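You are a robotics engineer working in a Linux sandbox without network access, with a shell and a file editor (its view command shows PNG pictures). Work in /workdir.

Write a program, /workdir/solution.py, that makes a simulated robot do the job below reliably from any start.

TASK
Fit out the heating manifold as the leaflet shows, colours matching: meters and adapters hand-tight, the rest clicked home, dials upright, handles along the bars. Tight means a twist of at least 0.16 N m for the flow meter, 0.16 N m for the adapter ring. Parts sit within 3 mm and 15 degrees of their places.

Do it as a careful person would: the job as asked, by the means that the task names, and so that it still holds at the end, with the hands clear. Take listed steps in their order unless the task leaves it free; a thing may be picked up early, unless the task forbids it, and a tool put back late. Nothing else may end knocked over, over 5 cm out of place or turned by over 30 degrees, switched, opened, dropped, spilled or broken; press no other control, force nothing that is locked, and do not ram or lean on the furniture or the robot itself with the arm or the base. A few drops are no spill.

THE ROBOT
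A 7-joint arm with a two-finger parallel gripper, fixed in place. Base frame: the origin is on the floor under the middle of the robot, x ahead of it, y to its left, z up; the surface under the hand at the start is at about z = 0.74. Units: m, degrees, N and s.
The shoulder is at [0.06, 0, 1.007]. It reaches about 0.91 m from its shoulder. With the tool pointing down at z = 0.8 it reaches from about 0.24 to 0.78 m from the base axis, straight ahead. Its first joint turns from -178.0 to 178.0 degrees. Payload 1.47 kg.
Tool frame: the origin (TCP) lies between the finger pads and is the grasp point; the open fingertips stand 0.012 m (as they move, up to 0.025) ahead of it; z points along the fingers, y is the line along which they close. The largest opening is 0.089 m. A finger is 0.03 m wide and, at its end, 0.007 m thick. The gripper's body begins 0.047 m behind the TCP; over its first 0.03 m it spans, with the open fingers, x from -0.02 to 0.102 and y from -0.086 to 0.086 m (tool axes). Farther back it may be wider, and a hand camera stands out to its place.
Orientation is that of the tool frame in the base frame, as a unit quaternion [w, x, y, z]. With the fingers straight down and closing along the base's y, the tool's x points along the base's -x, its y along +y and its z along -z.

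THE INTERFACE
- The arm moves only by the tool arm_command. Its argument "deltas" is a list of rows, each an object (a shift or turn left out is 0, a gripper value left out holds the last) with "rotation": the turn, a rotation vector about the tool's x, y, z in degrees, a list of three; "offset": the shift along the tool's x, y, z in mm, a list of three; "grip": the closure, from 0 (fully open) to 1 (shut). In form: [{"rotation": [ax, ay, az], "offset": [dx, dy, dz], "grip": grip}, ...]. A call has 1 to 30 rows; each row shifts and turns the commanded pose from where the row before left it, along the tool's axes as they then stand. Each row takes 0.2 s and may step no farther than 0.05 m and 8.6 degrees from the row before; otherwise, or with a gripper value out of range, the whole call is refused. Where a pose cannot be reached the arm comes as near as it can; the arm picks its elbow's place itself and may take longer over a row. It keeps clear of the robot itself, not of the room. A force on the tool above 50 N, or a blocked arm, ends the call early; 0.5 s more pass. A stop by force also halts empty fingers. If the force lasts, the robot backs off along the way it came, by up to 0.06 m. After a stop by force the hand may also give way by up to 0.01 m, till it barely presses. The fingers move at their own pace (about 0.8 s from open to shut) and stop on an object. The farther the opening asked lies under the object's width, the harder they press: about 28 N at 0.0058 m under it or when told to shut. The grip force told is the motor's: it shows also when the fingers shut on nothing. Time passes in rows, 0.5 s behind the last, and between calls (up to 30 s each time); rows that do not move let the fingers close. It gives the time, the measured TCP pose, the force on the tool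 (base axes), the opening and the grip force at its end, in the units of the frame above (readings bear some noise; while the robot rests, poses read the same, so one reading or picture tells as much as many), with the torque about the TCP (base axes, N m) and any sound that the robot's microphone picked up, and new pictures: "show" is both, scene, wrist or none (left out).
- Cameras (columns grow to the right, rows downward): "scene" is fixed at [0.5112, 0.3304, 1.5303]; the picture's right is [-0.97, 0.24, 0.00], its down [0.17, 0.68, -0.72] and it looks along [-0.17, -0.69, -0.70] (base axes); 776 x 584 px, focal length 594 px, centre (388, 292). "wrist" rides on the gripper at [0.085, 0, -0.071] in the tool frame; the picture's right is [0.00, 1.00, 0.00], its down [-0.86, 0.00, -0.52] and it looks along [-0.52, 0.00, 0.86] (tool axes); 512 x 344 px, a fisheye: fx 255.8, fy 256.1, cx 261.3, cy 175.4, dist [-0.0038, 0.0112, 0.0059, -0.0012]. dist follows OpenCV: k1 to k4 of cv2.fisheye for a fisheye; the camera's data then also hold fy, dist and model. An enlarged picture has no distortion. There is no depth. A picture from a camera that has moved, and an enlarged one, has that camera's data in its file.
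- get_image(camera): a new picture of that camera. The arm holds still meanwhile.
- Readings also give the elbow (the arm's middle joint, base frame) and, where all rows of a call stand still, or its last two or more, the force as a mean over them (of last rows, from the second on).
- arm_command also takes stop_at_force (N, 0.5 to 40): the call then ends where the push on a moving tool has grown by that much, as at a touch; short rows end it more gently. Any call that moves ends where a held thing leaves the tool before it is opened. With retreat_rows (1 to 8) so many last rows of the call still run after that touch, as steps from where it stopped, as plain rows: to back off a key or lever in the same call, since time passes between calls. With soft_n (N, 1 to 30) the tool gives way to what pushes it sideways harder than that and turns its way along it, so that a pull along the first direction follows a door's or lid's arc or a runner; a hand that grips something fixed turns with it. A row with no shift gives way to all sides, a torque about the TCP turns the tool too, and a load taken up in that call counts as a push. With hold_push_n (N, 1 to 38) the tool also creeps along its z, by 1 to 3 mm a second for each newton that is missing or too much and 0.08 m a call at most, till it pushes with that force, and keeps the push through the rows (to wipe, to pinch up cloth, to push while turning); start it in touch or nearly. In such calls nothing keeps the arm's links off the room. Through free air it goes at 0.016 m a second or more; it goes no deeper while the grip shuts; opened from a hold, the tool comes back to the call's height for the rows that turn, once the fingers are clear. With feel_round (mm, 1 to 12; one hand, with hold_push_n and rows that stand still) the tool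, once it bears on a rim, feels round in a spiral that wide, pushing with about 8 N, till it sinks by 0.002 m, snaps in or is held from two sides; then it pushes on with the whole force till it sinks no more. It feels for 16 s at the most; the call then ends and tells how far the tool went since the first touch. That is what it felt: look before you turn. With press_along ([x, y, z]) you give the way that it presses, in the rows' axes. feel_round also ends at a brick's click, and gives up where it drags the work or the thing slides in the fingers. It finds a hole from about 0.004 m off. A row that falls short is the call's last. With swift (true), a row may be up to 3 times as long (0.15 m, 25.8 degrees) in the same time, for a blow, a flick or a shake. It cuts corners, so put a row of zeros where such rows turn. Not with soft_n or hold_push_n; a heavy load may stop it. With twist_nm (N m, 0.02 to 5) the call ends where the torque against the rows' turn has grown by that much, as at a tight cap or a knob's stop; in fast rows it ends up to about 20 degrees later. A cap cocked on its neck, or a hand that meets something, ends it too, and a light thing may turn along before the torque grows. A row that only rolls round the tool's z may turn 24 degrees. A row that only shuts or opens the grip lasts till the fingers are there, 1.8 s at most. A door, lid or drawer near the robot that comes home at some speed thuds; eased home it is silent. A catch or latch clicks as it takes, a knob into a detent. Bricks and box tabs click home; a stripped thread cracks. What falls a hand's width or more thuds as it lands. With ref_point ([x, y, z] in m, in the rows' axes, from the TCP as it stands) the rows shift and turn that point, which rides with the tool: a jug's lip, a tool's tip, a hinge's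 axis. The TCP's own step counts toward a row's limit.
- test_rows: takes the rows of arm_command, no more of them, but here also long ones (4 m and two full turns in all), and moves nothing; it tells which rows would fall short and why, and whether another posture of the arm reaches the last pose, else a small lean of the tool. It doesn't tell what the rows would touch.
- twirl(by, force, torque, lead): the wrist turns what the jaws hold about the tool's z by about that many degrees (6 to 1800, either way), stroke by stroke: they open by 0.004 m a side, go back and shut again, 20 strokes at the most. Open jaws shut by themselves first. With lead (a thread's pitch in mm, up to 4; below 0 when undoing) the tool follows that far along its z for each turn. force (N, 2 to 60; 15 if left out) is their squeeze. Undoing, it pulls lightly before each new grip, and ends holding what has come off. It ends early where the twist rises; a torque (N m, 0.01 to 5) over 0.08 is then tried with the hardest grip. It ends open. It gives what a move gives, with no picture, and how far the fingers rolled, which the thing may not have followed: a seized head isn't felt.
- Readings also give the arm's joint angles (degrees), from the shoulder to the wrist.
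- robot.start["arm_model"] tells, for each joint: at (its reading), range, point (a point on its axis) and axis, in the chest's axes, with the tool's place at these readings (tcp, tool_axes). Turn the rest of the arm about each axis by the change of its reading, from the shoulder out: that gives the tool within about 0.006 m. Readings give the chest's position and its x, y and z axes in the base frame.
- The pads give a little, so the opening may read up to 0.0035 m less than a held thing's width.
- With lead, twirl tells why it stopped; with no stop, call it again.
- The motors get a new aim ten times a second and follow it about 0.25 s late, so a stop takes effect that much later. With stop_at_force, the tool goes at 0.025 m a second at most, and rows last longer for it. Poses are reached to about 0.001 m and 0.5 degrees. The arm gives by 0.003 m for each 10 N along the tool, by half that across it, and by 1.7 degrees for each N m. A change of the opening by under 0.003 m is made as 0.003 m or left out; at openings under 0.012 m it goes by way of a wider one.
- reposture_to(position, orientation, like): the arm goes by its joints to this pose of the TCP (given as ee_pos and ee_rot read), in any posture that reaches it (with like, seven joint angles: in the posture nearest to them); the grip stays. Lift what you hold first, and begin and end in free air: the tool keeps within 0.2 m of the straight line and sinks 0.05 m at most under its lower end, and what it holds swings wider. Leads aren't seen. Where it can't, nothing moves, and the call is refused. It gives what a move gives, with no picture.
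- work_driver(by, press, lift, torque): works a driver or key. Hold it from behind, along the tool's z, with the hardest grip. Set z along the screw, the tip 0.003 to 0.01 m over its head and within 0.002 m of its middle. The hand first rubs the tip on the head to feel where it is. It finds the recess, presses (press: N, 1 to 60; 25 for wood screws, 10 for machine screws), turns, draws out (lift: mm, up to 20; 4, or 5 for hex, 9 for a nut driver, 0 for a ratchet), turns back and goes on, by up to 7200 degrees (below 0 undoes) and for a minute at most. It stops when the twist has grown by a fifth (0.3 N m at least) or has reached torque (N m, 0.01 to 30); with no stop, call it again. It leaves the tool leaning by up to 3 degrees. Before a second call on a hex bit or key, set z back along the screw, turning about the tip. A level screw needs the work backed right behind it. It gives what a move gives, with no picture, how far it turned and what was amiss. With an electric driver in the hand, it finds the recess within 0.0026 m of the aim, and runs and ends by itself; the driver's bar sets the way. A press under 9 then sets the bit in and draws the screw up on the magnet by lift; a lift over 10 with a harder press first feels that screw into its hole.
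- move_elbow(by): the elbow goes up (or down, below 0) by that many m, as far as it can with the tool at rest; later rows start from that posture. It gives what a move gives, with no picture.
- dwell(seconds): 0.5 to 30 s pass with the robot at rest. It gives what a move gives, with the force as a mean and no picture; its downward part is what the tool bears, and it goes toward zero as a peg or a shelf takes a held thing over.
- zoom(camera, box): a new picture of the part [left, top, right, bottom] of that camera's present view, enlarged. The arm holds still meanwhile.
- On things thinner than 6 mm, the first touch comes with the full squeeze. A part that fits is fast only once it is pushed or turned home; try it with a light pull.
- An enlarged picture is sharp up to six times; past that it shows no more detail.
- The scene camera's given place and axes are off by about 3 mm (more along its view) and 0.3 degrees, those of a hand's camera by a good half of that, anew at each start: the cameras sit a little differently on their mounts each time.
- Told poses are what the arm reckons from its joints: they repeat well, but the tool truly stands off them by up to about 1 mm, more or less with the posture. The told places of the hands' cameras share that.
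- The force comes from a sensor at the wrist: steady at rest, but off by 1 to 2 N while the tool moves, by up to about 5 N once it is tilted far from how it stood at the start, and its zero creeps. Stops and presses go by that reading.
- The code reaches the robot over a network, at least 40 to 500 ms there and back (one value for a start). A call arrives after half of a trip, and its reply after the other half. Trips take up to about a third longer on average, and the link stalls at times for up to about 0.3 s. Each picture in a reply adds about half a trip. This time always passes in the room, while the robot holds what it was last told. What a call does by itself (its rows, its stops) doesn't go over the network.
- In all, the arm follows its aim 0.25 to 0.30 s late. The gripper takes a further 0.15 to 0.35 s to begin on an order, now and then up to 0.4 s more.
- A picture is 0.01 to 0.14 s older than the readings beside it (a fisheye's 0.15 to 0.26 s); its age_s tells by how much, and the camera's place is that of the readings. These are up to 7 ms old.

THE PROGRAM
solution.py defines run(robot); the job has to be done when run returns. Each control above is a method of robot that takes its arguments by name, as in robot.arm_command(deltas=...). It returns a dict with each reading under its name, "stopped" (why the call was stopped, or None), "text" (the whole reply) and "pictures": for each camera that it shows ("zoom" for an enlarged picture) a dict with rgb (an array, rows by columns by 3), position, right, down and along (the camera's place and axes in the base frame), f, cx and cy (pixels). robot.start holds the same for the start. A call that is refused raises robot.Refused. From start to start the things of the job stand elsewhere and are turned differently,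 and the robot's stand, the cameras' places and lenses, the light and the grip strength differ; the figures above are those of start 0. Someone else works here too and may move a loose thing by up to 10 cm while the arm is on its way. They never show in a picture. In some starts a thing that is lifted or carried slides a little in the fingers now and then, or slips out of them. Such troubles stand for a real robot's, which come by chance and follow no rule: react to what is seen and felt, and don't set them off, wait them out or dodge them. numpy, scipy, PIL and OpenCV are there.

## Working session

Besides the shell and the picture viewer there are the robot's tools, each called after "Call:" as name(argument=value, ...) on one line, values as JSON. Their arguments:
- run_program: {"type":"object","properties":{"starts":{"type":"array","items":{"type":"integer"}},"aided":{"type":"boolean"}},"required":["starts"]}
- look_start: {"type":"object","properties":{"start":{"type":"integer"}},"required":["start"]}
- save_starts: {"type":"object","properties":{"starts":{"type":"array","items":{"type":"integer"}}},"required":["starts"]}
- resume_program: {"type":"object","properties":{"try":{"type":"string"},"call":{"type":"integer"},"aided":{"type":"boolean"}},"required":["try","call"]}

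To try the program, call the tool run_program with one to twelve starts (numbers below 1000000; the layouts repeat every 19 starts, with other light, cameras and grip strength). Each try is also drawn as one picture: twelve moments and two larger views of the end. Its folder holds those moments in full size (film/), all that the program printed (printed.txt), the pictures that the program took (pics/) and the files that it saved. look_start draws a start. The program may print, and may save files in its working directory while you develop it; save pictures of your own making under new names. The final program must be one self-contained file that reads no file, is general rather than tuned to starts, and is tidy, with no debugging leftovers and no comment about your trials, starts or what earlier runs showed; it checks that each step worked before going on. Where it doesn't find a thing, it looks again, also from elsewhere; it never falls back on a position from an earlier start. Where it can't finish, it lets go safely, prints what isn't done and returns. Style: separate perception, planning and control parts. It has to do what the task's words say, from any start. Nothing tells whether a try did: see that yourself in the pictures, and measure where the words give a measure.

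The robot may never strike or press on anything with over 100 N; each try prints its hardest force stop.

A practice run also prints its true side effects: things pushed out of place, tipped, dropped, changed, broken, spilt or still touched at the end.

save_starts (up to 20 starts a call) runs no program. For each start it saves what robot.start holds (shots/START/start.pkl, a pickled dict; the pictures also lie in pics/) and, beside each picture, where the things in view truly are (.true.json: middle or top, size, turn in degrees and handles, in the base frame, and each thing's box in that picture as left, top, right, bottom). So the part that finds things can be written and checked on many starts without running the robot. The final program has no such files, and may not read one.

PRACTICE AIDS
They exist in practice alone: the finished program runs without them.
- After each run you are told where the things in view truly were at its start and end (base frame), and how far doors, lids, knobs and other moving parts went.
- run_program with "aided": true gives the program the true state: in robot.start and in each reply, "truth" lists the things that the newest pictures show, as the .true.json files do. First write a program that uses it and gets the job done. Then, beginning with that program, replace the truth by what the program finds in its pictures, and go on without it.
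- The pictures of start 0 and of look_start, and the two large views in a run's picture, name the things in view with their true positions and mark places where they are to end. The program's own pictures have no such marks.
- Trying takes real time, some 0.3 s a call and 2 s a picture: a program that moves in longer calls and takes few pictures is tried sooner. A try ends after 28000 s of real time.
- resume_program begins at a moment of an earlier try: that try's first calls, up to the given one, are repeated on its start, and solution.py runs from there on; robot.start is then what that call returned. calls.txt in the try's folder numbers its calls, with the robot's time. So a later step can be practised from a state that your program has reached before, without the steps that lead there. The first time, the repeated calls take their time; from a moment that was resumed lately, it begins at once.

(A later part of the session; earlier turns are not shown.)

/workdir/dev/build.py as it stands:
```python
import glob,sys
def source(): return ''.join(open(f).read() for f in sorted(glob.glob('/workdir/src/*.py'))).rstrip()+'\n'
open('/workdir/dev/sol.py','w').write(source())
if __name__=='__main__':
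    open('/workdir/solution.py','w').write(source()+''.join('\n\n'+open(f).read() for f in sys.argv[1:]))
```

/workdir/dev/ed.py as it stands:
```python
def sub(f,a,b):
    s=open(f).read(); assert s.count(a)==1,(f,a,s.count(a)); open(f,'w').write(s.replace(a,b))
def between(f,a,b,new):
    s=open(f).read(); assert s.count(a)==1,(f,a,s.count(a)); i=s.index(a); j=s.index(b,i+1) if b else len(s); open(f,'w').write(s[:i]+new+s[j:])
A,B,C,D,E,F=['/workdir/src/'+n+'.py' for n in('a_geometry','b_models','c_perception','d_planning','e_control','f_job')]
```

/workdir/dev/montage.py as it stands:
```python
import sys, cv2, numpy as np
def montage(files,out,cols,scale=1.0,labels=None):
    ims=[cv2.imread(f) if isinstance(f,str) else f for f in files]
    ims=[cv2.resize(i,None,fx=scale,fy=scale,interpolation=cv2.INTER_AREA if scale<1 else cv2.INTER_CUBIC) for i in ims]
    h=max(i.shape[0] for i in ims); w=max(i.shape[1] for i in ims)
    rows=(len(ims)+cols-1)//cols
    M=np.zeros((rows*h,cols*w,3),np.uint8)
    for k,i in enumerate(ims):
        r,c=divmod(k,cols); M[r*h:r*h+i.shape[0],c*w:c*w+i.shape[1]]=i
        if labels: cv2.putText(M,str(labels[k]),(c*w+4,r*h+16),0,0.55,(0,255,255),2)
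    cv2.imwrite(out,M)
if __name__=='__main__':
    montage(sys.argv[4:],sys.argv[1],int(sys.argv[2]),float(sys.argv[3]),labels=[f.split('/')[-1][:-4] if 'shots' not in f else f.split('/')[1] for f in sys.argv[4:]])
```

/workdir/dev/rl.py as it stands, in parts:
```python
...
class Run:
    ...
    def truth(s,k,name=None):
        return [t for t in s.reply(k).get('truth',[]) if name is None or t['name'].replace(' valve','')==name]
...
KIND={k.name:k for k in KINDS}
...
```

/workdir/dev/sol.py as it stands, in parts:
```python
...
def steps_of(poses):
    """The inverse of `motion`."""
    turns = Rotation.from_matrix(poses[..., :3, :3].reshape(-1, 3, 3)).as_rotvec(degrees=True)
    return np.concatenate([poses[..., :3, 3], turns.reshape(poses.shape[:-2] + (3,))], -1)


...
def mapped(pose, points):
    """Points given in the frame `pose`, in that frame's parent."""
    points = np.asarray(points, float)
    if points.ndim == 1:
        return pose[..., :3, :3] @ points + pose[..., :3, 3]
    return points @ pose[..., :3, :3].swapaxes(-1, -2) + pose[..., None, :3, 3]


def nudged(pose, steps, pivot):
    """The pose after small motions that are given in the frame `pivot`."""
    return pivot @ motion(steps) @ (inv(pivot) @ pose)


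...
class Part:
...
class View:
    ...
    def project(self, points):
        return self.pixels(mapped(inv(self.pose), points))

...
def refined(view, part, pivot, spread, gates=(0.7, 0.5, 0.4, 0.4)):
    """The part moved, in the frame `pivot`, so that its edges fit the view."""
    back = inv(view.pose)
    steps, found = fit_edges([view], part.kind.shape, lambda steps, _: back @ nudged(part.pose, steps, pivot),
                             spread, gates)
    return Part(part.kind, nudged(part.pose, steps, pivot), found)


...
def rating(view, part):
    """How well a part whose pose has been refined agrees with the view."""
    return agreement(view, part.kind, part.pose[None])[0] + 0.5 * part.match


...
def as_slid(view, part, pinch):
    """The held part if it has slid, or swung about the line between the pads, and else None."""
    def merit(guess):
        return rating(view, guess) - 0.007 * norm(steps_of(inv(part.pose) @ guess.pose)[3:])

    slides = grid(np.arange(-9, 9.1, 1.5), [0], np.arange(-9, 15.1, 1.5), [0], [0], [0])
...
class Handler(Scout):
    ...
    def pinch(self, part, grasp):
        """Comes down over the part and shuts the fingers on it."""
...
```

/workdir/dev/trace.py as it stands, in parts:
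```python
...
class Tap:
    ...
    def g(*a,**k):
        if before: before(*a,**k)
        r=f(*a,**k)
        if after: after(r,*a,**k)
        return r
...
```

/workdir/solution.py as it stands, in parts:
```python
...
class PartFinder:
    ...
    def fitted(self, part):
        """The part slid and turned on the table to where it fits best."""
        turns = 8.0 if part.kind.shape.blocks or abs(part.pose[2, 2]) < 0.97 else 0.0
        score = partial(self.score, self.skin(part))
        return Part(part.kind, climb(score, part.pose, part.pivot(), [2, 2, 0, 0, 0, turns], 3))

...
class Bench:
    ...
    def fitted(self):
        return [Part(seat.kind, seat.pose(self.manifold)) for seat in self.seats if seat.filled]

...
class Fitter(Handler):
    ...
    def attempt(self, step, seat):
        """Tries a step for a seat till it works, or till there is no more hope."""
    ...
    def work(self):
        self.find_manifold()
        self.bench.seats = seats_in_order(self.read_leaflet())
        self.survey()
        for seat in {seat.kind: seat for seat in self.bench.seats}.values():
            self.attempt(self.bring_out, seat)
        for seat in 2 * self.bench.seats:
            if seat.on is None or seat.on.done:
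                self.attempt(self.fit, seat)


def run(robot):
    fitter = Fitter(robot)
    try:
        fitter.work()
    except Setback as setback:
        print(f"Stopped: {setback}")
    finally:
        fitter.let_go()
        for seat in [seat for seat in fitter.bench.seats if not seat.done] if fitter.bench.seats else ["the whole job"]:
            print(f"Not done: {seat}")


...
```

Call:
run_program(starts=[74,75,76,77,78,79,80,81,82,83,84,85], aided=true)

```text
start 74: the program ran to its end; ended at 1787 s after 949 calls; force stops 0; side effects: none; picture: runs/024_start74/film.png
truly, at the start (base frame, m): flow meter middle [0.389, 0.102, 0.752], turned -137.0 degrees; locking collar middle [0.586, -0.129, 0.748], turned 129.0 degrees; adapter ring middle [0.489, -0.244, 0.749], turned -136.0 degrees; green actuator middle [0.57, 0.629, 0.765], turned -66.0 degrees; flow meter middle [0.487, 0.025, 0.756], turned -149.0 degrees; locking collar middle [0.383, -0.048, 0.748], turned -22.0 degrees; adapter ring middle [0.707, -0.2, 0.749], turned -179.0 degrees; orange actuator middle [0.76, 0.249, 0.765], turned 105.0 degrees; flow meter middle [0.306, -0.012, 0.752], turned 168.0 degrees; locking collar middle [0.725, 0.023, 0.748], turned -116.0 degrees; adapter ring middle [0.747, -0.112, 0.749], turned -117.0 degrees; purple actuator middle [0.587, 0.486, 0.765], turned -6.0 degrees; air vent middle [0.747, 0.186, 0.756], turned -6.0 degrees; red thermometer middle [0.488, 0.13, 0.756], turned 95.0 degrees; red valve handle middle [0.446, 0.205, 0.749], turned -47.0 degrees; blue thermometer middle [0.479, 0.491, 0.756], turned -118.0 degrees
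truly, at the end (base frame, m): adapter ring middle [0.548, 0.108, 0.802], turned 114.0 degrees; green actuator middle [0.548, 0.232, 0.827], turned -131.0 degrees; flow meter middle [0.638, 0.232, 0.858], turned 42.0 degrees; adapter ring middle [0.548, 0.17, 0.802], turned -82.0 degrees; orange actuator middle [0.548, 0.17, 0.827], turned 119.0 degrees; locking collar middle [0.638, 0.232, 0.844], turned -160.0 degrees; adapter ring middle [0.548, 0.232, 0.802], turned 82.0 degrees; purple actuator middle [0.548, 0.108, 0.827], turned -1.0 degrees; red thermometer middle [0.638, 0.282, 0.842], turned -90.0 degrees; red valve handle middle [0.638, 0.335, 0.844], turned -91.0 degrees; blue thermometer middle [0.548, 0.282, 0.81], turned -90.0 degrees; blue valve handle middle [0.548, 0.335, 0.812], turned 90.0 degrees; manifold leaflet middle [0.942, 0.128, 0.873], turned -97.0 degrees
done 17/17, setbacks 0, cpu 182 s

start 75: the program ran to its end; ended at 1827 s after 937 calls; force stops 0; side effects: none; picture: runs/024_start75/film.png
truly, at the start (base frame, m): flow meter middle [0.659, -0.257, 0.752], turned 174.0 degrees; locking collar middle [0.542, -0.289, 0.748], turned 41.0 degrees; adapter ring middle [0.587, -0.374, 0.749], turned -76.0 degrees; green actuator middle [0.468, 0.417, 0.765], turned -155.0 degrees; flow meter middle [0.739, 0.121, 0.752], turned -151.0 degrees; locking collar middle [0.731, -0.116, 0.748], turned -33.0 degrees; adapter ring middle [0.406, -0.121, 0.749], turned -128.0 degrees; orange actuator middle [0.443, 0.186, 0.765], turned 36.0 degrees; flow meter middle [0.747, 0.014, 0.752], turned 11.0 degrees; locking collar middle [0.687, -0.344, 0.748], turned 25.0 degrees; adapter ring middle [0.733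, -0.274, 0.749], turned 26.0 degrees; purple actuator middle [0.423, 0.309, 0.765], turned 127.0 degrees; air vent middle [0.829, -0.31, 0.756], turned -9.0 degrees; red thermometer middle [0.673, 0.332, 0.756], turned -168.0 degrees; red valve handle middle [0.796, 0.399, 0.749], turned 61.0 degrees; blue thermometer middle [0.452, 0.089, 0.756], turned 60.0 degrees
truly, at the end (base frame, m): flow meter middle [0.638, -0.042, 0.858], turned 150.0 degrees; locking collar middle [0.638, 0.02, 0.844], turned 46.0 degrees; adapter ring middle [0.548, -0.042, 0.802], turned 42.0 degrees; green actuator middle [0.548, 0.082, 0.827], turned 160.0 degrees; flow meter middle [0.638, 0.082, 0.858], turned -45.0 degrees; locking collar middle [0.638, 0.082, 0.844], turned -40.0 degrees; adapter ring middle [0.548, 0.082, 0.802], turned 46.0 degrees; orange actuator middle [0.548, 0.02, 0.827], turned 2.0 degrees; flow meter middle [0.638, 0.02, 0.858], turned 81.0 degrees; locking collar middle [0.638, -0.042, 0.844], turned 3.0 degrees; adapter ring middle [0.548, 0.02, 0.802], turned -19.0 degrees; purple actuator middle [0.548, -0.042, 0.827], turned 67.0 degrees; air vent middle [0.638, -0.104, 0.854], turned -80.0 degrees; red thermometer middle [0.638, 0.132, 0.842], turned -90.0 degrees; red valve handle middle [0.638, 0.185, 0.844], turned 90.0 degrees; blue thermometer middle [0.548, 0.132, 0.81], turned -90.0 degrees
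done 17/17, setbacks 1, cpu 147 s

start 76: the program ran to its end; ended at 1857 s after 962 calls; force stops 0; side effects: none; picture: runs/024_start76/film.png
truly, at the start (base frame, m): flow meter middle [0.196, -0.77, 0.752], turned 109.0 degrees; locking collar middle [0.281, -0.748, 0.748], turned 11.0 degrees; adapter ring middle [0.216, -0.391, 0.749], turned 58.0 degrees; green actuator middle [0.636, -0.408, 0.765], turned -110.0 degrees; flow meter middle [0.486, -0.498, 0.757], turned -14.0 degrees; locking collar middle [0.235, -0.713, 0.748], turned 142.0 degrees; adapter ring middle [0.091, -0.542, 0.749], turned -93.0 degrees; orange actuator middle [0.463, -0.036, 0.765], turned 33.0 degrees; flow meter middle [0.236, -0.529, 0.752], turned 43.0 degrees; locking collar middle [0.152, -0.425, 0.748], turned -159.0 degrees; adapter ring middle [0.048, -0.686, 0.749], turned 25.0 degrees; purple actuator middle [0.688, -0.229, 0.765], turned -58.0 degrees; air vent middle [0.567, -0.453, 0.756], turned -2.0 degrees; red thermometer middle [0.591, -0.081, 0.756], turned -60.0 degrees; red valve handle middle [0.432, -0.259, 0.749], turned -159.0 degrees; blue thermometer middle [0.738, -0.163, 0.756], turned -171.0 degrees
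truly, at the end (base frame, m): adapter ring middle [0.366, -0.409, 0.802], turned -104.0 degrees; green actuator middle [0.41, -0.365, 0.827], turned -99.0 degrees; flow meter middle [0.474, -0.428, 0.858], turned 128.0 degrees; locking collar middle [0.43, -0.472, 0.844], turned 167.0 degrees; adapter ring middle [0.41, -0.365, 0.802], turned -3.0 degrees; orange actuator middle [0.366, -0.409, 0.827], turned -77.0 degrees; locking collar middle [0.474, -0.428, 0.844], turned -104.0 degrees; adapter ring middle [0.323, -0.452, 0.802], turned 150.0 degrees; purple actuator middle [0.323, -0.452, 0.827], turned -96.0 degrees; red thermometer middle [0.509, -0.393, 0.842], turned -135.0 degrees; red valve handle middle [0.547, -0.356, 0.844], turned -135.0 degrees; blue thermometer middle [0.445, -0.329, 0.81], turned -131.0 degrees; blue valve handle middle [0.483, -0.292, 0.812], turned 44.0 degrees; manifold leaflet middle [0.608, -0.699, 0.873], turned -132.0 degrees
done 17/17, setbacks 2, cpu 198 s

start 77: the program ran to its end; ended at 1767 s after 929 calls; force stops 0; side effects: none; picture: runs/024_start77/film.png
truly, at the start (base frame, m): flow meter middle [0.444, -0.11, 0.752], turned 94.0 degrees; locking collar middle [0.743, -0.343, 0.748], turned 62.0 degrees; adapter ring middle [0.592, -0.508, 0.749], turned -122.0 degrees; green actuator middle [0.456, 0.036, 0.765], turned -58.0 degrees; flow meter middle [0.479, -0.502, 0.752], turned -177.0 degrees; locking collar middle [0.79, -0.409, 0.748], turned -137.0 degrees; adapter ring middle [0.735, -0.124, 0.749], turned -157.0 degrees; orange actuator middle [0.523, 0.274, 0.765], turned 25.0 degrees; flow meter middle [0.485, -0.224, 0.752], turned -156.0 degrees; locking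 collar middle [0.357, -0.361, 0.748], turned 161.0 degrees; adapter ring middle [0.355, -0.155, 0.749], turned -179.0 degrees; purple actuator middle [0.417, 0.268, 0.765], turned -90.0 degrees; air vent middle [0.765, -0.301, 0.756], turned -60.0 degrees; red thermometer middle [0.762, 0.151, 0.756], turned 133.0 degrees; red valve handle middle [0.458, 0.438, 0.749], turned 119.0 degrees; blue thermometer middle [0.692, 0.299, 0.756], turned 125.0 degrees
truly, at the end (base frame, m): flow meter middle [0.638, 0.032, 0.858], turned 127.0 degrees; locking collar middle [0.638, 0.032, 0.844], turned 102.0 degrees; green actuator middle [0.548, 0.032, 0.827], turned -38.0 degrees; locking collar middle [0.638, -0.03, 0.844], turned -88.0 degrees; orange actuator middle [0.548, -0.03, 0.827], turned -30.0 degrees; flow meter middle [0.638, -0.03, 0.858], turned 2.0 degrees; adapter ring middle [0.548, -0.03, 0.802], turned -180.0 degrees; red thermometer middle [0.638, 0.082, 0.842], turned -90.0 degrees; red valve handle middle [0.638, 0.135, 0.844], turned 90.0 degrees; blue thermometer middle [0.548, 0.082, 0.81], turned -89.0 degrees; blue valve handle middle [0.548, 0.135, 0.812], turned -89.0 degrees; manifold leaflet middle [0.928, -0.005, 0.873], turned -96.0 degrees
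done 17/17, setbacks 1, cpu 192 s

start 78: the program ran to its end; ended at 1996 s after 983 calls; force stops 0; side effects: none; picture: runs/024_start78/film.png
truly, at the start (base frame, m): flow meter middle [0.492, -0.197, 0.752], turned -159.0 degrees; locking collar middle [0.684, -0.264, 0.748], turned 126.0 degrees; adapter ring middle [0.759, -0.083, 0.749], turned -166.0 degrees; green actuator middle [0.575, 0.427, 0.765], turned -95.0 degrees; flow meter middle [0.387, -0.275, 0.752], turned 28.0 degrees; locking collar middle [0.771, -0.149, 0.748], turned 155.0 degrees; adapter ring middle [0.772, -0.248, 0.749], turned 177.0 degrees; orange actuator middle [0.38, 0.197, 0.765], turned -139.0 degrees; flow meter middle [0.592, -0.162, 0.752], turned -127.0 degrees; locking collar middle [0.407, -0.079, 0.748], turned -13.0 degrees; adapter ring middle [0.535, -0.403, 0.749], turned -46.0 degrees; purple actuator middle [0.564, 0.318, 0.765], turned 117.0 degrees; air vent middle [0.713, -0.001, 0.756], turned 37.0 degrees; red thermometer middle [0.444, 0.055, 0.756], turned 78.0 degrees; red valve handle middle [0.731, 0.151, 0.749], turned 69.0 degrees; blue thermometer middle [0.496, 0.321, 0.756], turned 69.0 degrees
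truly, at the end (base frame, m): locking collar middle [0.638, 0.02, 0.844], turned 176.0 degrees; adapter ring middle [0.548, 0.082, 0.802], turned -116.0 degrees; green actuator middle [0.548, 0.082, 0.827], turned -174.0 degrees; adapter ring middle [0.548, 0.02, 0.802], turned 95.0 degrees; orange actuator middle [0.548, 0.02, 0.827], turned 126.0 degrees; flow meter middle [0.638, 0.082, 0.858], turned -21.0 degrees; locking collar middle [0.638, 0.082, 0.844], turned 5.0 degrees; adapter ring middle [0.548, -0.042, 0.802], turned -10.0 degrees; purple actuator middle [0.548, -0.042, 0.827], turned 92.0 degrees; air vent middle [0.638, -0.104, 0.854], turned -10.0 degrees; red thermometer middle [0.638, 0.132, 0.842], turned -90.0 degrees; red valve handle middle [0.638, 0.185, 0.844], turned -89.0 degrees; blue thermometer middle [0.548, 0.132, 0.81], turned -90.0 degrees; blue valve handle middle [0.548, 0.185, 0.812], turned -90.0 degrees; manifold leaflet middle [0.917, -0.006, 0.873], turned -93.0 degrees
done 17/17, setbacks 1, cpu 217 s

start 79: the program ran to its end; ended at 2246 s after 976 calls; force stops 0; side effects: none; picture: runs/024_start79/film.png
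truly, at the start (base frame, m): flow meter middle [0.606, -0.321, 0.752], turned 172.0 degrees; locking collar middle [0.477, -0.16, 0.748], turned 4.0 degrees; adapter ring middle [0.476, -0.075, 0.749], turned 15.0 degrees; green actuator middle [0.583, 0.35, 0.765], turned -45.0 degrees; flow meter middle [0.532, 0.073, 0.752], turned -175.0 degrees; locking collar middle [0.776, -0.121, 0.748], turned 121.0 degrees; adapter ring middle [0.713, -0.289, 0.749], turned 133.0 degrees; orange actuator middle [0.41, 0.25, 0.765], turned -43.0 degrees; flow meter middle [0.784, -0.329, 0.752], turned -94.0 degrees; locking collar middle [0.752, -0.046, 0.748], turned -163.0 degrees; adapter ring middle [0.67, -0.418, 0.749], turned -151.0 degrees; purple actuator middle [0.784, 0.322, 0.765], turned 100.0 degrees; air vent middle [0.408, -0.163, 0.756], turned 15.0 degrees; red thermometer middle [0.741, 0.238, 0.756], turned -4.0 degrees; red valve handle middle [0.434, 0.46, 0.749], turned 124.0 degrees; blue thermometer middle [0.742, 0.445, 0.756], turned -152.0 degrees
truly, at the end (base frame, m): flow meter middle [0.688, 0.02, 0.858], turned 169.0 degrees; adapter ring middle [0.598, 0.082, 0.802], turned -129.0 degrees; green actuator middle [0.598, 0.082, 0.827], turned -74.0 degrees; flow meter middle [0.688, 0.082, 0.858], turned -65.0 degrees; locking collar middle [0.688, 0.02, 0.844], turned 114.0 degrees; adapter ring middle [0.598, 0.02, 0.802], turned -16.0 degrees; orange actuator middle [0.598, 0.02, 0.827], turned -123.0 degrees; locking collar middle [0.688, 0.082, 0.844], turned -143.0 degrees; adapter ring middle [0.598, -0.042, 0.802], turned -132.0 degrees; purple actuator middle [0.598, -0.042, 0.827], turned 45.0 degrees; air vent middle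 [0.688, -0.104, 0.854], turned -113.0 degrees; red thermometer middle [0.688, 0.132, 0.842], turned -90.0 degrees; red valve handle middle [0.688, 0.185, 0.844], turned -90.0 degrees; blue thermometer middle [0.598, 0.132, 0.81], turned -89.0 degrees; blue valve handle middle [0.598, 0.185, 0.812], turned -90.0 degrees; manifold leaflet middle [0.95, 0.101, 0.873], turned -90.0 degrees
done 17/17, setbacks 3, cpu 257 s

start 80: the program ran to its end; ended at 2138 s after 970 calls; force stops 0; side effects: none; picture: runs/024_start80/film.png
truly, at the start (base frame, m): flow meter middle [0.702, -0.479, 0.752], turned 30.0 degrees; locking collar middle [0.468, -0.203, 0.748], turned -95.0 degrees; adapter ring middle [0.658, -0.39, 0.749], turned 82.0 degrees; green actuator middle [0.62, 0.309, 0.765], turned 140.0 degrees; flow meter middle [0.764, -0.273, 0.752], turned 98.0 degrees; locking collar middle [0.696, -0.152, 0.748], turned -102.0 degrees; adapter ring middle [0.42, -0.436, 0.749], turned -154.0 degrees; orange actuator middle [0.352, 0.154, 0.765], turned 119.0 degrees; flow meter middle [0.756, -0.013, 0.752], turned -51.0 degrees; locking collar middle [0.756, -0.103, 0.748], turned 118.0 degrees; adapter ring middle [0.536, -0.433, 0.749], turned 153.0 degrees; purple actuator middle [0.805, 0.229, 0.765], turned 133.0 degrees; air vent middle [0.569, -0.341, 0.756], turned 109.0 degrees; red thermometer middle [0.682, -0.078, 0.756], turned -49.0 degrees; red valve handle middle [0.708, 0.096, 0.749], turned -150.0 degrees; blue thermometer middle [0.664, 0.389, 0.756], turned 118.0 degrees
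truly, at the end (base frame, m): adapter ring middle [0.548, 0.032, 0.802], turned -105.0 degrees; green actuator middle [0.548, 0.032, 0.827], turned 149.0 degrees; locking collar middle [0.638, -0.03, 0.844], turned -56.0 degrees; adapter ring middle [0.548, -0.092, 0.802], turned -39.0 degrees; orange actuator middle [0.548, -0.03, 0.827], turned 138.0 degrees; flow meter middle [0.638, 0.032, 0.858], turned -117.0 degrees; locking collar middle [0.638, 0.032, 0.844], turned 154.0 degrees; adapter ring middle [0.548, -0.03, 0.802], turned 36.0 degrees; purple actuator middle [0.548, -0.092, 0.827], turned 168.0 degrees; red thermometer middle [0.638, 0.082, 0.842], turned -90.0 degrees; red valve handle middle [0.638, 0.135, 0.844], turned 91.0 degrees; blue thermometer middle [0.548, 0.082, 0.81], turned -89.0 degrees; blue valve handle middle [0.548, 0.135, 0.812], turned -90.0 degrees; manifold leaflet middle [0.921, -0.046, 0.873], turned -91.0 degrees
done 17/17, setbacks 0, cpu 192 s

start 81: the program ran to its end; ended at 1814 s after 909 calls; force stops 0; side effects: none; picture: runs/024_start81/film.png
truly, at the start (base frame, m): flow meter middle [0.723, -0.336, 0.752], turned 2.0 degrees; locking collar middle [0.502, -0.242, 0.748], turned 49.0 degrees; adapter ring middle [0.71, -0.057, 0.749], turned 120.0 degrees; green actuator middle [0.805, 0.335, 0.765], turned -119.0 degrees; flow meter middle [0.748, 0.103, 0.752], turned -129.0 degrees; locking collar middle [0.43, 0.059, 0.748], turned 23.0 degrees; adapter ring middle [0.692, -0.224, 0.749], turned -29.0 degrees; orange actuator middle [0.604, 0.419, 0.765], turned 174.0 degrees; flow meter middle [0.524, -0.309, 0.752], turned -174.0 degrees; locking collar middle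 [0.776, 0.02, 0.748], turned -141.0 degrees; adapter ring middle [0.326, -0.207, 0.749], turned -106.0 degrees; purple actuator middle [0.343, 0.426, 0.765], turned -118.0 degrees; air vent middle [0.419, -0.041, 0.756], turned -123.0 degrees; red thermometer middle [0.421, 0.349, 0.756], turned 9.0 degrees; red valve handle middle [0.708, 0.361, 0.749], turned 155.0 degrees; blue thermometer middle [0.387, 0.225, 0.756], turned 160.0 degrees
truly, at the end (base frame, m): adapter ring middle [0.548, 0.132, 0.802], turned -95.0 degrees; green actuator middle [0.548, 0.132, 0.827], turned 160.0 degrees; flow meter middle [0.638, 0.132, 0.858], turned 3.0 degrees; locking collar middle [0.638, 0.07, 0.844], turned 83.0 degrees; adapter ring middle [0.548, 0.07, 0.802], turned 56.0 degrees; orange actuator middle [0.548, 0.07, 0.827], turned 79.0 degrees; locking collar middle [0.638, 0.132, 0.844], turned 177.0 degrees; adapter ring middle [0.548, 0.008, 0.802], turned -61.0 degrees; purple actuator middle [0.548, 0.008, 0.827], turned -143.0 degrees; red thermometer middle [0.638, 0.182, 0.842], turned -91.0 degrees; red valve handle middle [0.638, 0.235, 0.844], turned -90.0 degrees; blue thermometer middle [0.548, 0.182, 0.81], turned -90.0 degrees; blue valve handle middle [0.548, 0.235, 0.812], turned -89.0 degrees; manifold leaflet middle [0.941, 0.028, 0.873], turned -89.0 degrees
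done 17/17, setbacks 2, cpu 156 s

start 82: the program ran to its end; ended at 1789 s after 874 calls; force stops 0; side effects: none; picture: runs/024_start82/film.png
truly, at the start (base frame, m): flow meter middle [0.467, -0.028, 0.752], turned -86.0 degrees; locking collar middle [0.464, -0.223, 0.748], turned -127.0 degrees; adapter ring middle [0.483, -0.449, 0.749], turned -128.0 degrees; green actuator middle [0.735, 0.002, 0.765], turned -143.0 degrees; flow meter middle [0.614, -0.434, 0.752], turned -115.0 degrees; locking collar middle [0.637, -0.505, 0.748], turned 10.0 degrees; adapter ring middle [0.519, -0.547, 0.749], turned 165.0 degrees; orange actuator middle [0.486, 0.202, 0.765], turned -39.0 degrees; flow meter middle [0.744, -0.505, 0.752], turned 120.0 degrees; locking collar middle [0.714, -0.197, 0.748], turned 103.0 degrees; adapter ring middle [0.814, -0.434, 0.749], turned 39.0 degrees; purple actuator middle [0.651, 0.249, 0.765], turned 152.0 degrees; air vent middle [0.375, -0.304, 0.756], turned -172.0 degrees; red thermometer middle [0.444, -0.101, 0.756], turned -89.0 degrees; red valve handle middle [0.58, 0.289, 0.749], turned 175.0 degrees; blue thermometer middle [0.453, 0.088, 0.756], turned -78.0 degrees
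truly, at the end (base frame, m): flow meter middle [0.638, -0.068, 0.858], turned -11.0 degrees; locking collar middle [0.638, -0.13, 0.844], turned -136.0 degrees; green actuator middle [0.548, -0.068, 0.827], turned 147.0 degrees; flow meter middle [0.638, -0.13, 0.858], turned 25.0 degrees; locking collar middle [0.638, -0.192, 0.844], turned 70.0 degrees; orange actuator middle [0.548, -0.13, 0.827], turned -69.0 degrees; flow meter middle [0.638, -0.192, 0.858], turned 60.0 degrees; locking collar middle [0.638, -0.068, 0.844], turned 150.0 degrees; purple actuator middle [0.548, -0.192, 0.827], turned 97.0 degrees; red thermometer middle [0.638, -0.018, 0.842], turned -90.0 degrees; red valve handle middle [0.638, 0.035, 0.844], turned -91.0 degrees; blue thermometer middle [0.548, -0.018, 0.81], turned -91.0 degrees; blue valve handle middle [0.548, 0.035, 0.812], turned -90.0 degrees; manifold leaflet middle [0.925, -0.036, 0.873], turned -101.0 degrees
done 17/17, setbacks 0, cpu 138 s

start 83: the program ran to its end; ended at 1730 s after 893 calls; force stops 0; side effects: none; picture: runs/024_start83/film.png
truly, at the start (base frame, m): flow meter middle [0.734, 0.031, 0.752], turned -10.0 degrees; locking collar middle [0.507, -0.389, 0.748], turned -150.0 degrees; adapter ring middle [0.665, -0.344, 0.749], turned 135.0 degrees; green actuator middle [0.834, 0.26, 0.765], turned 144.0 degrees; flow meter middle [0.733, -0.178, 0.752], turned -75.0 degrees; locking collar middle [0.764, -0.31, 0.748], turned -54.0 degrees; adapter ring middle [0.449, -0.474, 0.749], turned 69.0 degrees; orange actuator middle [0.621, 0.411, 0.765], turned 78.0 degrees; flow meter middle [0.751, -0.441, 0.752], turned 97.0 degrees; locking collar middle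 [0.764, -0.067, 0.748], turned 24.0 degrees; adapter ring middle [0.575, -0.362, 0.749], turned -175.0 degrees; purple actuator middle [0.406, 0.379, 0.765], turned -32.0 degrees; air vent middle [0.421, -0.012, 0.756], turned -88.0 degrees; red thermometer middle [0.685, 0.312, 0.756], turned 32.0 degrees; red valve handle middle [0.75, 0.277, 0.749], turned -110.0 degrees; blue thermometer middle [0.47, 0.268, 0.756], turned 136.0 degrees
truly, at the end (base frame, m): flow meter middle [0.638, 0.032, 0.858], turned 151.0 degrees; locking collar middle [0.638, -0.092, 0.844], turned -95.0 degrees; adapter ring middle [0.548, 0.032, 0.802], turned -51.0 degrees; green actuator middle [0.548, 0.032, 0.827], turned 89.0 degrees; flow meter middle [0.638, -0.03, 0.858], turned 77.0 degrees; locking collar middle [0.638, -0.03, 0.844], turned -104.0 degrees; adapter ring middle [0.548, -0.092, 0.802], turned -162.0 degrees; orange actuator middle [0.548, -0.03, 0.827], turned -7.0 degrees; flow meter middle [0.638, -0.092, 0.858], turned -31.0 degrees; locking collar middle [0.638, 0.032, 0.844], turned 61.0 degrees; adapter ring middle [0.548, -0.03, 0.802], turned 56.0 degrees; purple actuator middle [0.548, -0.092, 0.827], turned -102.0 degrees; air vent middle [0.638, -0.154, 0.854], turned -121.0 degrees; red thermometer middle [0.638, 0.082, 0.842], turned -91.0 degrees; red valve handle middle [0.638, 0.135, 0.844], turned -90.0 degrees; blue thermometer middle [0.548, 0.082, 0.81], turned -91.0 degrees
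done 17/17, setbacks 0, cpu 155 s

start 84: the program ran to its end; ended at 1833 s after 936 calls; force stops 0; side effects: none; picture: runs/024_start84/film.png
truly, at the start (base frame, m): flow meter middle [0.637, -0.277, 0.752], turned -46.0 degrees; locking collar middle [0.501, -0.326, 0.748], turned 20.0 degrees; adapter ring middle [0.39, -0.004, 0.749], turned -84.0 degrees; green actuator middle [0.448, 0.222, 0.765], turned 47.0 degrees; flow meter middle [0.469, -0.242, 0.752], turned -22.0 degrees; locking collar middle [0.817, -0.339, 0.748], turned -137.0 degrees; adapter ring middle [0.339, -0.264, 0.749], turned -123.0 degrees; orange actuator middle [0.701, 0.443, 0.765], turned 7.0 degrees; flow meter middle [0.742, -0.254, 0.752], turned -54.0 degrees; locking collar middle [0.721, 0.059, 0.748], turned -115.0 degrees; adapter ring middle [0.633, -0.393, 0.749], turned 83.0 degrees; purple actuator middle [0.714, 0.141, 0.765], turned 164.0 degrees; air vent middle [0.698, -0.045, 0.758], turned -14.0 degrees; red thermometer middle [0.434, 0.42, 0.756], turned -36.0 degrees; red valve handle middle [0.537, 0.344, 0.749], turned 79.0 degrees; blue thermometer middle [0.508, 0.569, 0.756], turned 113.0 degrees
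truly, at the end (base frame, m): adapter ring middle [0.548, 0.132, 0.802], turned 98.0 degrees; green actuator middle [0.548, 0.132, 0.827], turned 57.0 degrees; adapter ring middle [0.548, 0.07, 0.802], turned -33.0 degrees; orange actuator middle [0.548, 0.07, 0.827], turned -95.0 degrees; flow meter middle [0.638, 0.132, 0.858], turned 155.0 degrees; locking collar middle [0.638, 0.132, 0.844], turned -142.0 degrees; adapter ring middle [0.548, 0.008, 0.802], turned -30.0 degrees; purple actuator middle [0.548, 0.008, 0.827], turned 93.0 degrees; red thermometer middle [0.638, 0.182, 0.842], turned -87.0 degrees; red valve handle middle [0.638, 0.235, 0.844], turned -90.0 degrees; blue thermometer middle [0.548, 0.182, 0.81], turned -90.0 degrees; blue valve handle middle [0.548, 0.235, 0.812], turned 90.0 degrees; manifold leaflet middle [0.902, -0.001, 0.873], turned -93.0 degrees
done 17/17, setbacks 0, cpu 173 s

start 85: the program ran to its end; ended at 1809 s after 941 calls; force stops 0; side effects: none; picture: runs/024_start85/film.png
truly, at the start (base frame, m): flow meter middle [0.49, -0.297, 0.752], turned -160.0 degrees; locking collar middle [0.456, 0.059, 0.748], turned 103.0 degrees; adapter ring middle [0.548, -0.426, 0.749], turned -100.0 degrees; green actuator middle [0.477, 0.279, 0.765], turned -5.0 degrees; flow meter middle [0.351, -0.093, 0.752], turned -3.0 degrees; locking collar middle [0.792, -0.041, 0.748], turned -3.0 degrees; adapter ring middle [0.612, -0.36, 0.749], turned 63.0 degrees; orange actuator middle [0.81, 0.328, 0.765], turned -92.0 degrees; flow meter middle [0.581, -0.208, 0.752], turned 13.0 degrees; locking collar middle [0.706, -0.084, 0.748], turned -143.0 degrees; adapter ring middle [0.746, -0.459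, 0.749], turned 168.0 degrees; purple actuator middle [0.531, 0.392, 0.765], turned -89.0 degrees; air vent middle [0.43, -0.113, 0.756], turned 90.0 degrees; red thermometer middle [0.599, 0.453, 0.756], turned -87.0 degrees; red valve handle middle [0.696, 0.137, 0.749], turned 130.0 degrees; blue thermometer middle [0.79, 0.238, 0.756], turned -166.0 degrees
truly, at the end (base frame, m): green actuator middle [0.548, 0.032, 0.827], turned -59.0 degrees; locking collar middle [0.638, -0.03, 0.844], turned -7.0 degrees; orange actuator middle [0.548, -0.03, 0.827], turned -166.0 degrees; flow meter middle [0.638, 0.032, 0.858], turned 48.0 degrees; locking collar middle [0.638, 0.032, 0.844], turned -157.0 degrees; purple actuator middle [0.548, -0.092, 0.827], turned -114.0 degrees; red thermometer middle [0.638, 0.082, 0.842], turned -90.0 degrees; red valve handle middle [0.638, 0.135, 0.844], turned 90.0 degrees; blue thermometer middle [0.548, 0.082, 0.81], turned -90.0 degrees; blue valve handle middle [0.548, 0.135, 0.812], turned 91.0 degrees; manifold leaflet middle [0.938, -0.024, 0.873], turned -90.0 degrees
done 17/17, setbacks 1, cpu 159 s
```

```bash
cd /workdir; for s in 75 76 77 78 79 81 85; do echo "== $s"; grep -h -E "SETBACK|thud|SLID|INSPECT" runs/024_start$s/log.txt | sed 's/  */ /g' | cut -c1-130; done; grep -h "  push" runs/024_*/log.txt | awk '{print $2,$3,$4}' | grep -v "^10 clicked" | sort | uniq -c | tr '\n' ';'; grep -h tighten runs/024_*/log.txt | awk '{print $2}' | sort | uniq -c
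```

```text
== 75
SETBACK the blue thermometer does not lie between the fingers as expected call 757
== 76
SETBACK the flow meter slipped out of the fingers call 252
 inhand SLID [ -9.4 0. -6.1 0.1 -48. 0.1] m0.59 lean 48 TRUE-est [ 6.6 8.2 -7.3] tilt 49 yaw 60.0(est -34) call 258
 inhand SLID [-8.1 0.1 6.3 0.1 -1.1 0.2] m0.84 lean 1 TRUE-est [ 1.7 1.1 -0.7] tilt 0 yaw 26.0(est -90) call 261
 INSPECT None call 274
SETBACK stopped in row 14: the held thing left the tool call 696
== 77
SETBACK the orange actuator is not where it was call 659
== 78
SETBACK the green actuator is not where it was call 652
== 79
SETBACK stopped in row 3: the held thing left the tool call 723
SETBACK stopped in row 6: the held thing left the tool call 871
SETBACK stopped in row 22: the held thing left the tool call 947
== 81
 inhand SLID [-0.5 0.1 2.9 0.1 0.5 -0. ] m0.92 lean 0 TRUE-est [-0.3 0.1 1. ] tilt 0 yaw -148.0(est 125) call 138
SETBACK the locking collar does not lie between the fingers as expected call 260
SETBACK stopped in row 17: the held thing left the tool call 680
== 85
 inhand SLID [-2.9 -0. 5.1 0. 1.2 -0.4] m0.83 lean 1 call 898
SETBACK the blue handle has slid in the fingers call 898
 INSPECT None call 911
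      8 10 NO CLICK;      3 20 clicked 16;      1 20 clicked 26;      3 20 clicked 27;      1 20 clicked 35;     72 True
```

```bash
cd /workdir/dev; export OMP_NUM_THREADS=1; cat > t_slid5.py <<'E'
# margins of as_slid on handles that are known not to have slid, and all reported slides
from rl import *
from multiprocessing import Pool
def job(name):
    R=Run(name); out=[]
    ev=[e for e in R.L['events'] if e[0]=='inhand' and e[7]=='SLID']
    for e in ev:
        reported=norm(e[3]-e[4])>1e-6
        if not('handle' in e[2] or reported): continue
        view=R.view(e[1]); part=Part(KIND[e[2]],e[3]); pinch=e[5]
        def merit(g): return rating(view,g)-0.007*norm(steps_of(inv(part.pose)@g.pose)[3:])
        if reported: slid=refined(view,Part(part.kind,e[4]),pinch,[.01]*6)
        else:
            slid=refined(view,Part(part.kind,nudged(part.pose,[-2.5,0,4.5,0,0,0],pinch)),pinch,[1.5,0.3,1.5,0.3,3,0.5])
        steady=refined(view,part,pinch,[0.2,0.2,0.2,0.15,0.2,0.3])
        b,a=(view.project(mapped(g.pose,part.kind.extremes)) for g in(part,slid)); way=norm(a-b,axis=1).max()*norm(part.middle-view.eye)/view.focal[0]
        T=[t for t in R.truth(e[1],e[2]) if norm(np.array(t['centre'])*1000-part.middle)<30]
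        true=np.array(T[0]['centre'])*1000-part.middle if T else np.zeros(3)*np.nan
        out.append((reported,name[1:3]+name[9:],e[1],e[2][:10],round(float(merit(slid)-merit(steady)-0.08-0.1/way),2),round(float(way),1),(slid.middle-part.middle).round(1),true.round(1),steady.match,slid.match))
    return out
if __name__=='__main__':
    res=[r for rs in Pool(2).map(job,[os.path.basename(d) for d in sorted(glob.glob('/workdir/runs/02[34]_*'))],1) for r in rs]
    for r in res:
        if r[0]: print(*r[1:8],'m %.2f %.2f'%r[8:])
    print('others',np.percentile([r[4] for r in res if not r[0]],[10,50,90,97,100]).tolist(),np.percentile([r[8] for r in res if not r[0]],[10,50,90]).tolist())
E
python3 t_slid5.py
```

```text
2362 196 flow meter 0.23 2.2 [ 0.3  0.7 -1.2] [ 1.3  0.8 -0.8] m 0.39 0.74
2362 731 air vent 0.44 10.8 [  0.5   1.4 -13.1] [  0.5   1.2 -12.6] m 0.26 0.80
2363 793 red handle 0.01 2.5 [ 0.1 -2.9 -5.1] [-0.8 -0.6  0.2] m 0.62 0.84
2365 76 flow meter 0.31 4.3 [ 0.6 -0.1 -3.5] [-0.  -0.3 -2.6] m 0.53 0.92
2365 738 air vent 0.12 2.1 [-0.   0.8 -2. ] [ 0.2  0.9 -1.1] m 0.61 0.92
2365 940 blue handl 0.53 4.1 [ 2.3 -2.5 -3.5] [nan nan nan] m 0.17 0.73
2369 89 flow meter 0.22 2.8 [ 0.4 -0.  -2.1] [ 0.2 -1.1 -1.4] m 0.55 0.92
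2369 136 flow meter 0.27 3.6 [ 0.7  1.2 -0.5] [-0.9  0.3 -1.2] m 0.54 0.96
2369 976 blue handl 0.05 2.0 [-0.   0.7 -2.7] [nan nan nan] m 0.65 0.86
2371 134 flow meter 0.5 2.9 [ 2.5  0.5 -0.1] [ 1.2  1.2 -0.4] m 0.20 0.86
2371 256 flow meter 0.43 4.8 [-0.  -0.9  2.9] [-0.7  0.5  3.5] m 0.28 0.85
2371 329 locking co 0.26 10.5 [  1.4   5.3 -14. ] [nan nan nan] m 0.10 0.27
2372 268 flow meter 0.25 3.0 [ 0.4 -0.6 -2.5] [ 0.8 -0.8 -2.1] m 0.54 0.91
2476 258 flow meter 0.22 38.8 [-0.5  2.1  1. ] [ 0.6 -8.3 -6.3] m 0.10 0.58
2476 261 flow meter 0.06 2.6 [ -0.   -0.4 -10.3] [ -0.5  -2.4 -11. ] m 0.67 0.85
2480 769 red thermo 0.42 2.5 [-0.9  0.9 -2.9] [-0.4  0.2 -1.6] m 0.32 0.88
2480 956 blue handl 0.06 1.9 [-0.  -0.8 -2.6] [nan nan nan] m 0.62 0.78
2481 138 flow meter 0.32 3.6 [ 0.6 -0.2 -2.9] [ 0.7  0.1 -1.9] m 0.51 0.92
2484 706 air vent 0.07 2.1 [-1.2 -0.4 -2.6] [-0.7 -0.2 -1.7] m 0.70 0.95
2485 898 blue handl 0.01 2.8 [ 0.1 -2.7 -5.1] [nan nan nan] m 0.57 0.83
others [-0.275, -0.14, -0.06, -0.02, 0.0] [0.46133917895575927, 0.60279212086441, 0.7493519441674975]
```

```bash
cd /workdir/dev; export OMP_NUM_THREADS=1; python3 - <<'E'
from ed import *
sub(C,'''        return rating(view, guess) - 0.007 * norm(steps_of(inv(part.pose) @ guess.pose)[3:])
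''','''        change = steps_of(inv(pinch) @ guess.pose @ inv(part.pose) @ pinch)
        sideways = norm(pinch[:2, :3] @ change[:3])
        return rating(view, guess) - 0.007 * norm(change[3:]) - 0.02 * min(sideways, 3)
''')
E
python3 -c "import build"; cat > t_slid6.py <<'E'
from rl import *
from multiprocessing import Pool
def job(name):
    R=Run(name); out=[]
    for e in R.L['events']:
        if e[0]=='inhand' and e[7]=='SLID' and norm(e[3]-e[4])>1e-6:
            p=Part(KIND[e[2]],e[3]); s=as_slid(R.view(e[1]),p,e[5])
            out.append('%s #%d %s %s'%(name[1:3]+name[9:],e[1],e[2][:10],s and (s.middle-p.middle).round(1)))
    return out
if __name__=='__main__':
    for rs in Pool(2).map(job,[os.path.basename(d) for d in sorted(glob.glob('/workdir/runs/02[34]_*'))],1):
        for r in rs: print(r)
E
python3 t_slid6.py
```

```text
2362 #196 flow meter [ 0.3  0.7 -1.2]
2362 #731 air vent [  0.5   1.4 -13.1]
2363 #793 red handle None
2365 #76 flow meter [ 0.6 -0.1 -3.5]
2365 #738 air vent [-0.   0.8 -2. ]
2365 #940 blue handl [ 2.3 -2.5 -3.5]
2369 #89 flow meter [ 0.2  0.  -1.9]
2369 #136 flow meter [ 0.7  1.2 -0.5]
2369 #976 blue handl [-0.   0.7 -2.7]
2371 #134 flow meter [ 2.5  0.5 -0.1]
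2371 #256 flow meter [-0.  -0.9  2.9]
2371 #329 locking co [  1.4   5.3 -14. ]
2372 #268 flow meter [ 0.1 -0.3 -2.2]
2476 #258 flow meter [-0.5  2.1  1. ]
2476 #261 flow meter [ -0.   -0.4 -10.3]
2480 #769 red thermo [-0.9  0.9 -2.9]
2480 #956 blue handl [-0.  -0.8 -2.6]
2481 #138 flow meter [ 0.6 -0.2 -2.9]
2484 #706 air vent [-1.  -0.4 -2.3]
2485 #898 blue handl None
```

```bash
cd /workdir/dev; export OMP_NUM_THREADS=1; python3 - <<'E'
from ed import *
sub(F,'''                self.attempt(self.fit, seat)


def run(robot):''','''                self.attempt(self.fit, seat)

    def report(self):
        undone = [seat for seat in self.bench.seats if not seat.done] if self.bench.seats else ["the whole job"]
        print("\\n".join(f"Not done: {what}" for what in undone) or "All parts are fitted.")


def run(robot):''')
sub(F,'''        for seat in [seat for seat in fitter.bench.seats if not seat.done] if fitter.bench.seats else ["the whole job"]:
            print(f"Not done: {seat}")
''','''        fitter.report()
''')
E
cd ..; python3 dev/build.py; rm -rf src_v7; cp -r src src_v7; tail -22 solution.py; wc solution.py; awk 'length>120' solution.py | wc -l; grep -n -i -E "truth|open\(|pickle|trial|debug|start [0-9]|TODO" solution.py; python3 dev/smoke.py 2>&1 | tail -22 | cut -c1-100 | (head -4; echo ...; tail -2); md5sum solution.py
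```

```text
        self.bench.seats = seats_in_order(self.read_leaflet())
        self.survey()
        for seat in {seat.kind: seat for seat in self.bench.seats}.values():
            self.attempt(self.bring_out, seat)
        for seat in 2 * self.bench.seats:
            if seat.on is None or seat.on.done:
                self.attempt(self.fit, seat)

    def report(self):
        undone = [seat for seat in self.bench.seats if not seat.done] if self.bench.seats else ["the whole job"]
        print("\n".join(f"Not done: {what}" for what in undone) or "All parts are fitted.")


def run(robot):
    fitter = Fitter(robot)
    try:
        fitter.work()
    except Setback as setback:
        print(f"Stopped: {setback}")
    finally:
        fitter.let_go()
        fitter.report()
  2444  14042 121698 solution.py
0
flow meter on the flow bar at -62 mm: the flow meter does not lie between the fingers as expected; t
flow meter on the flow bar at -62 mm: the flow meter is not where it was; trying again
smoke ok
...
a134a7974bb3a8b539ef38217414d4e9  solution.py
```

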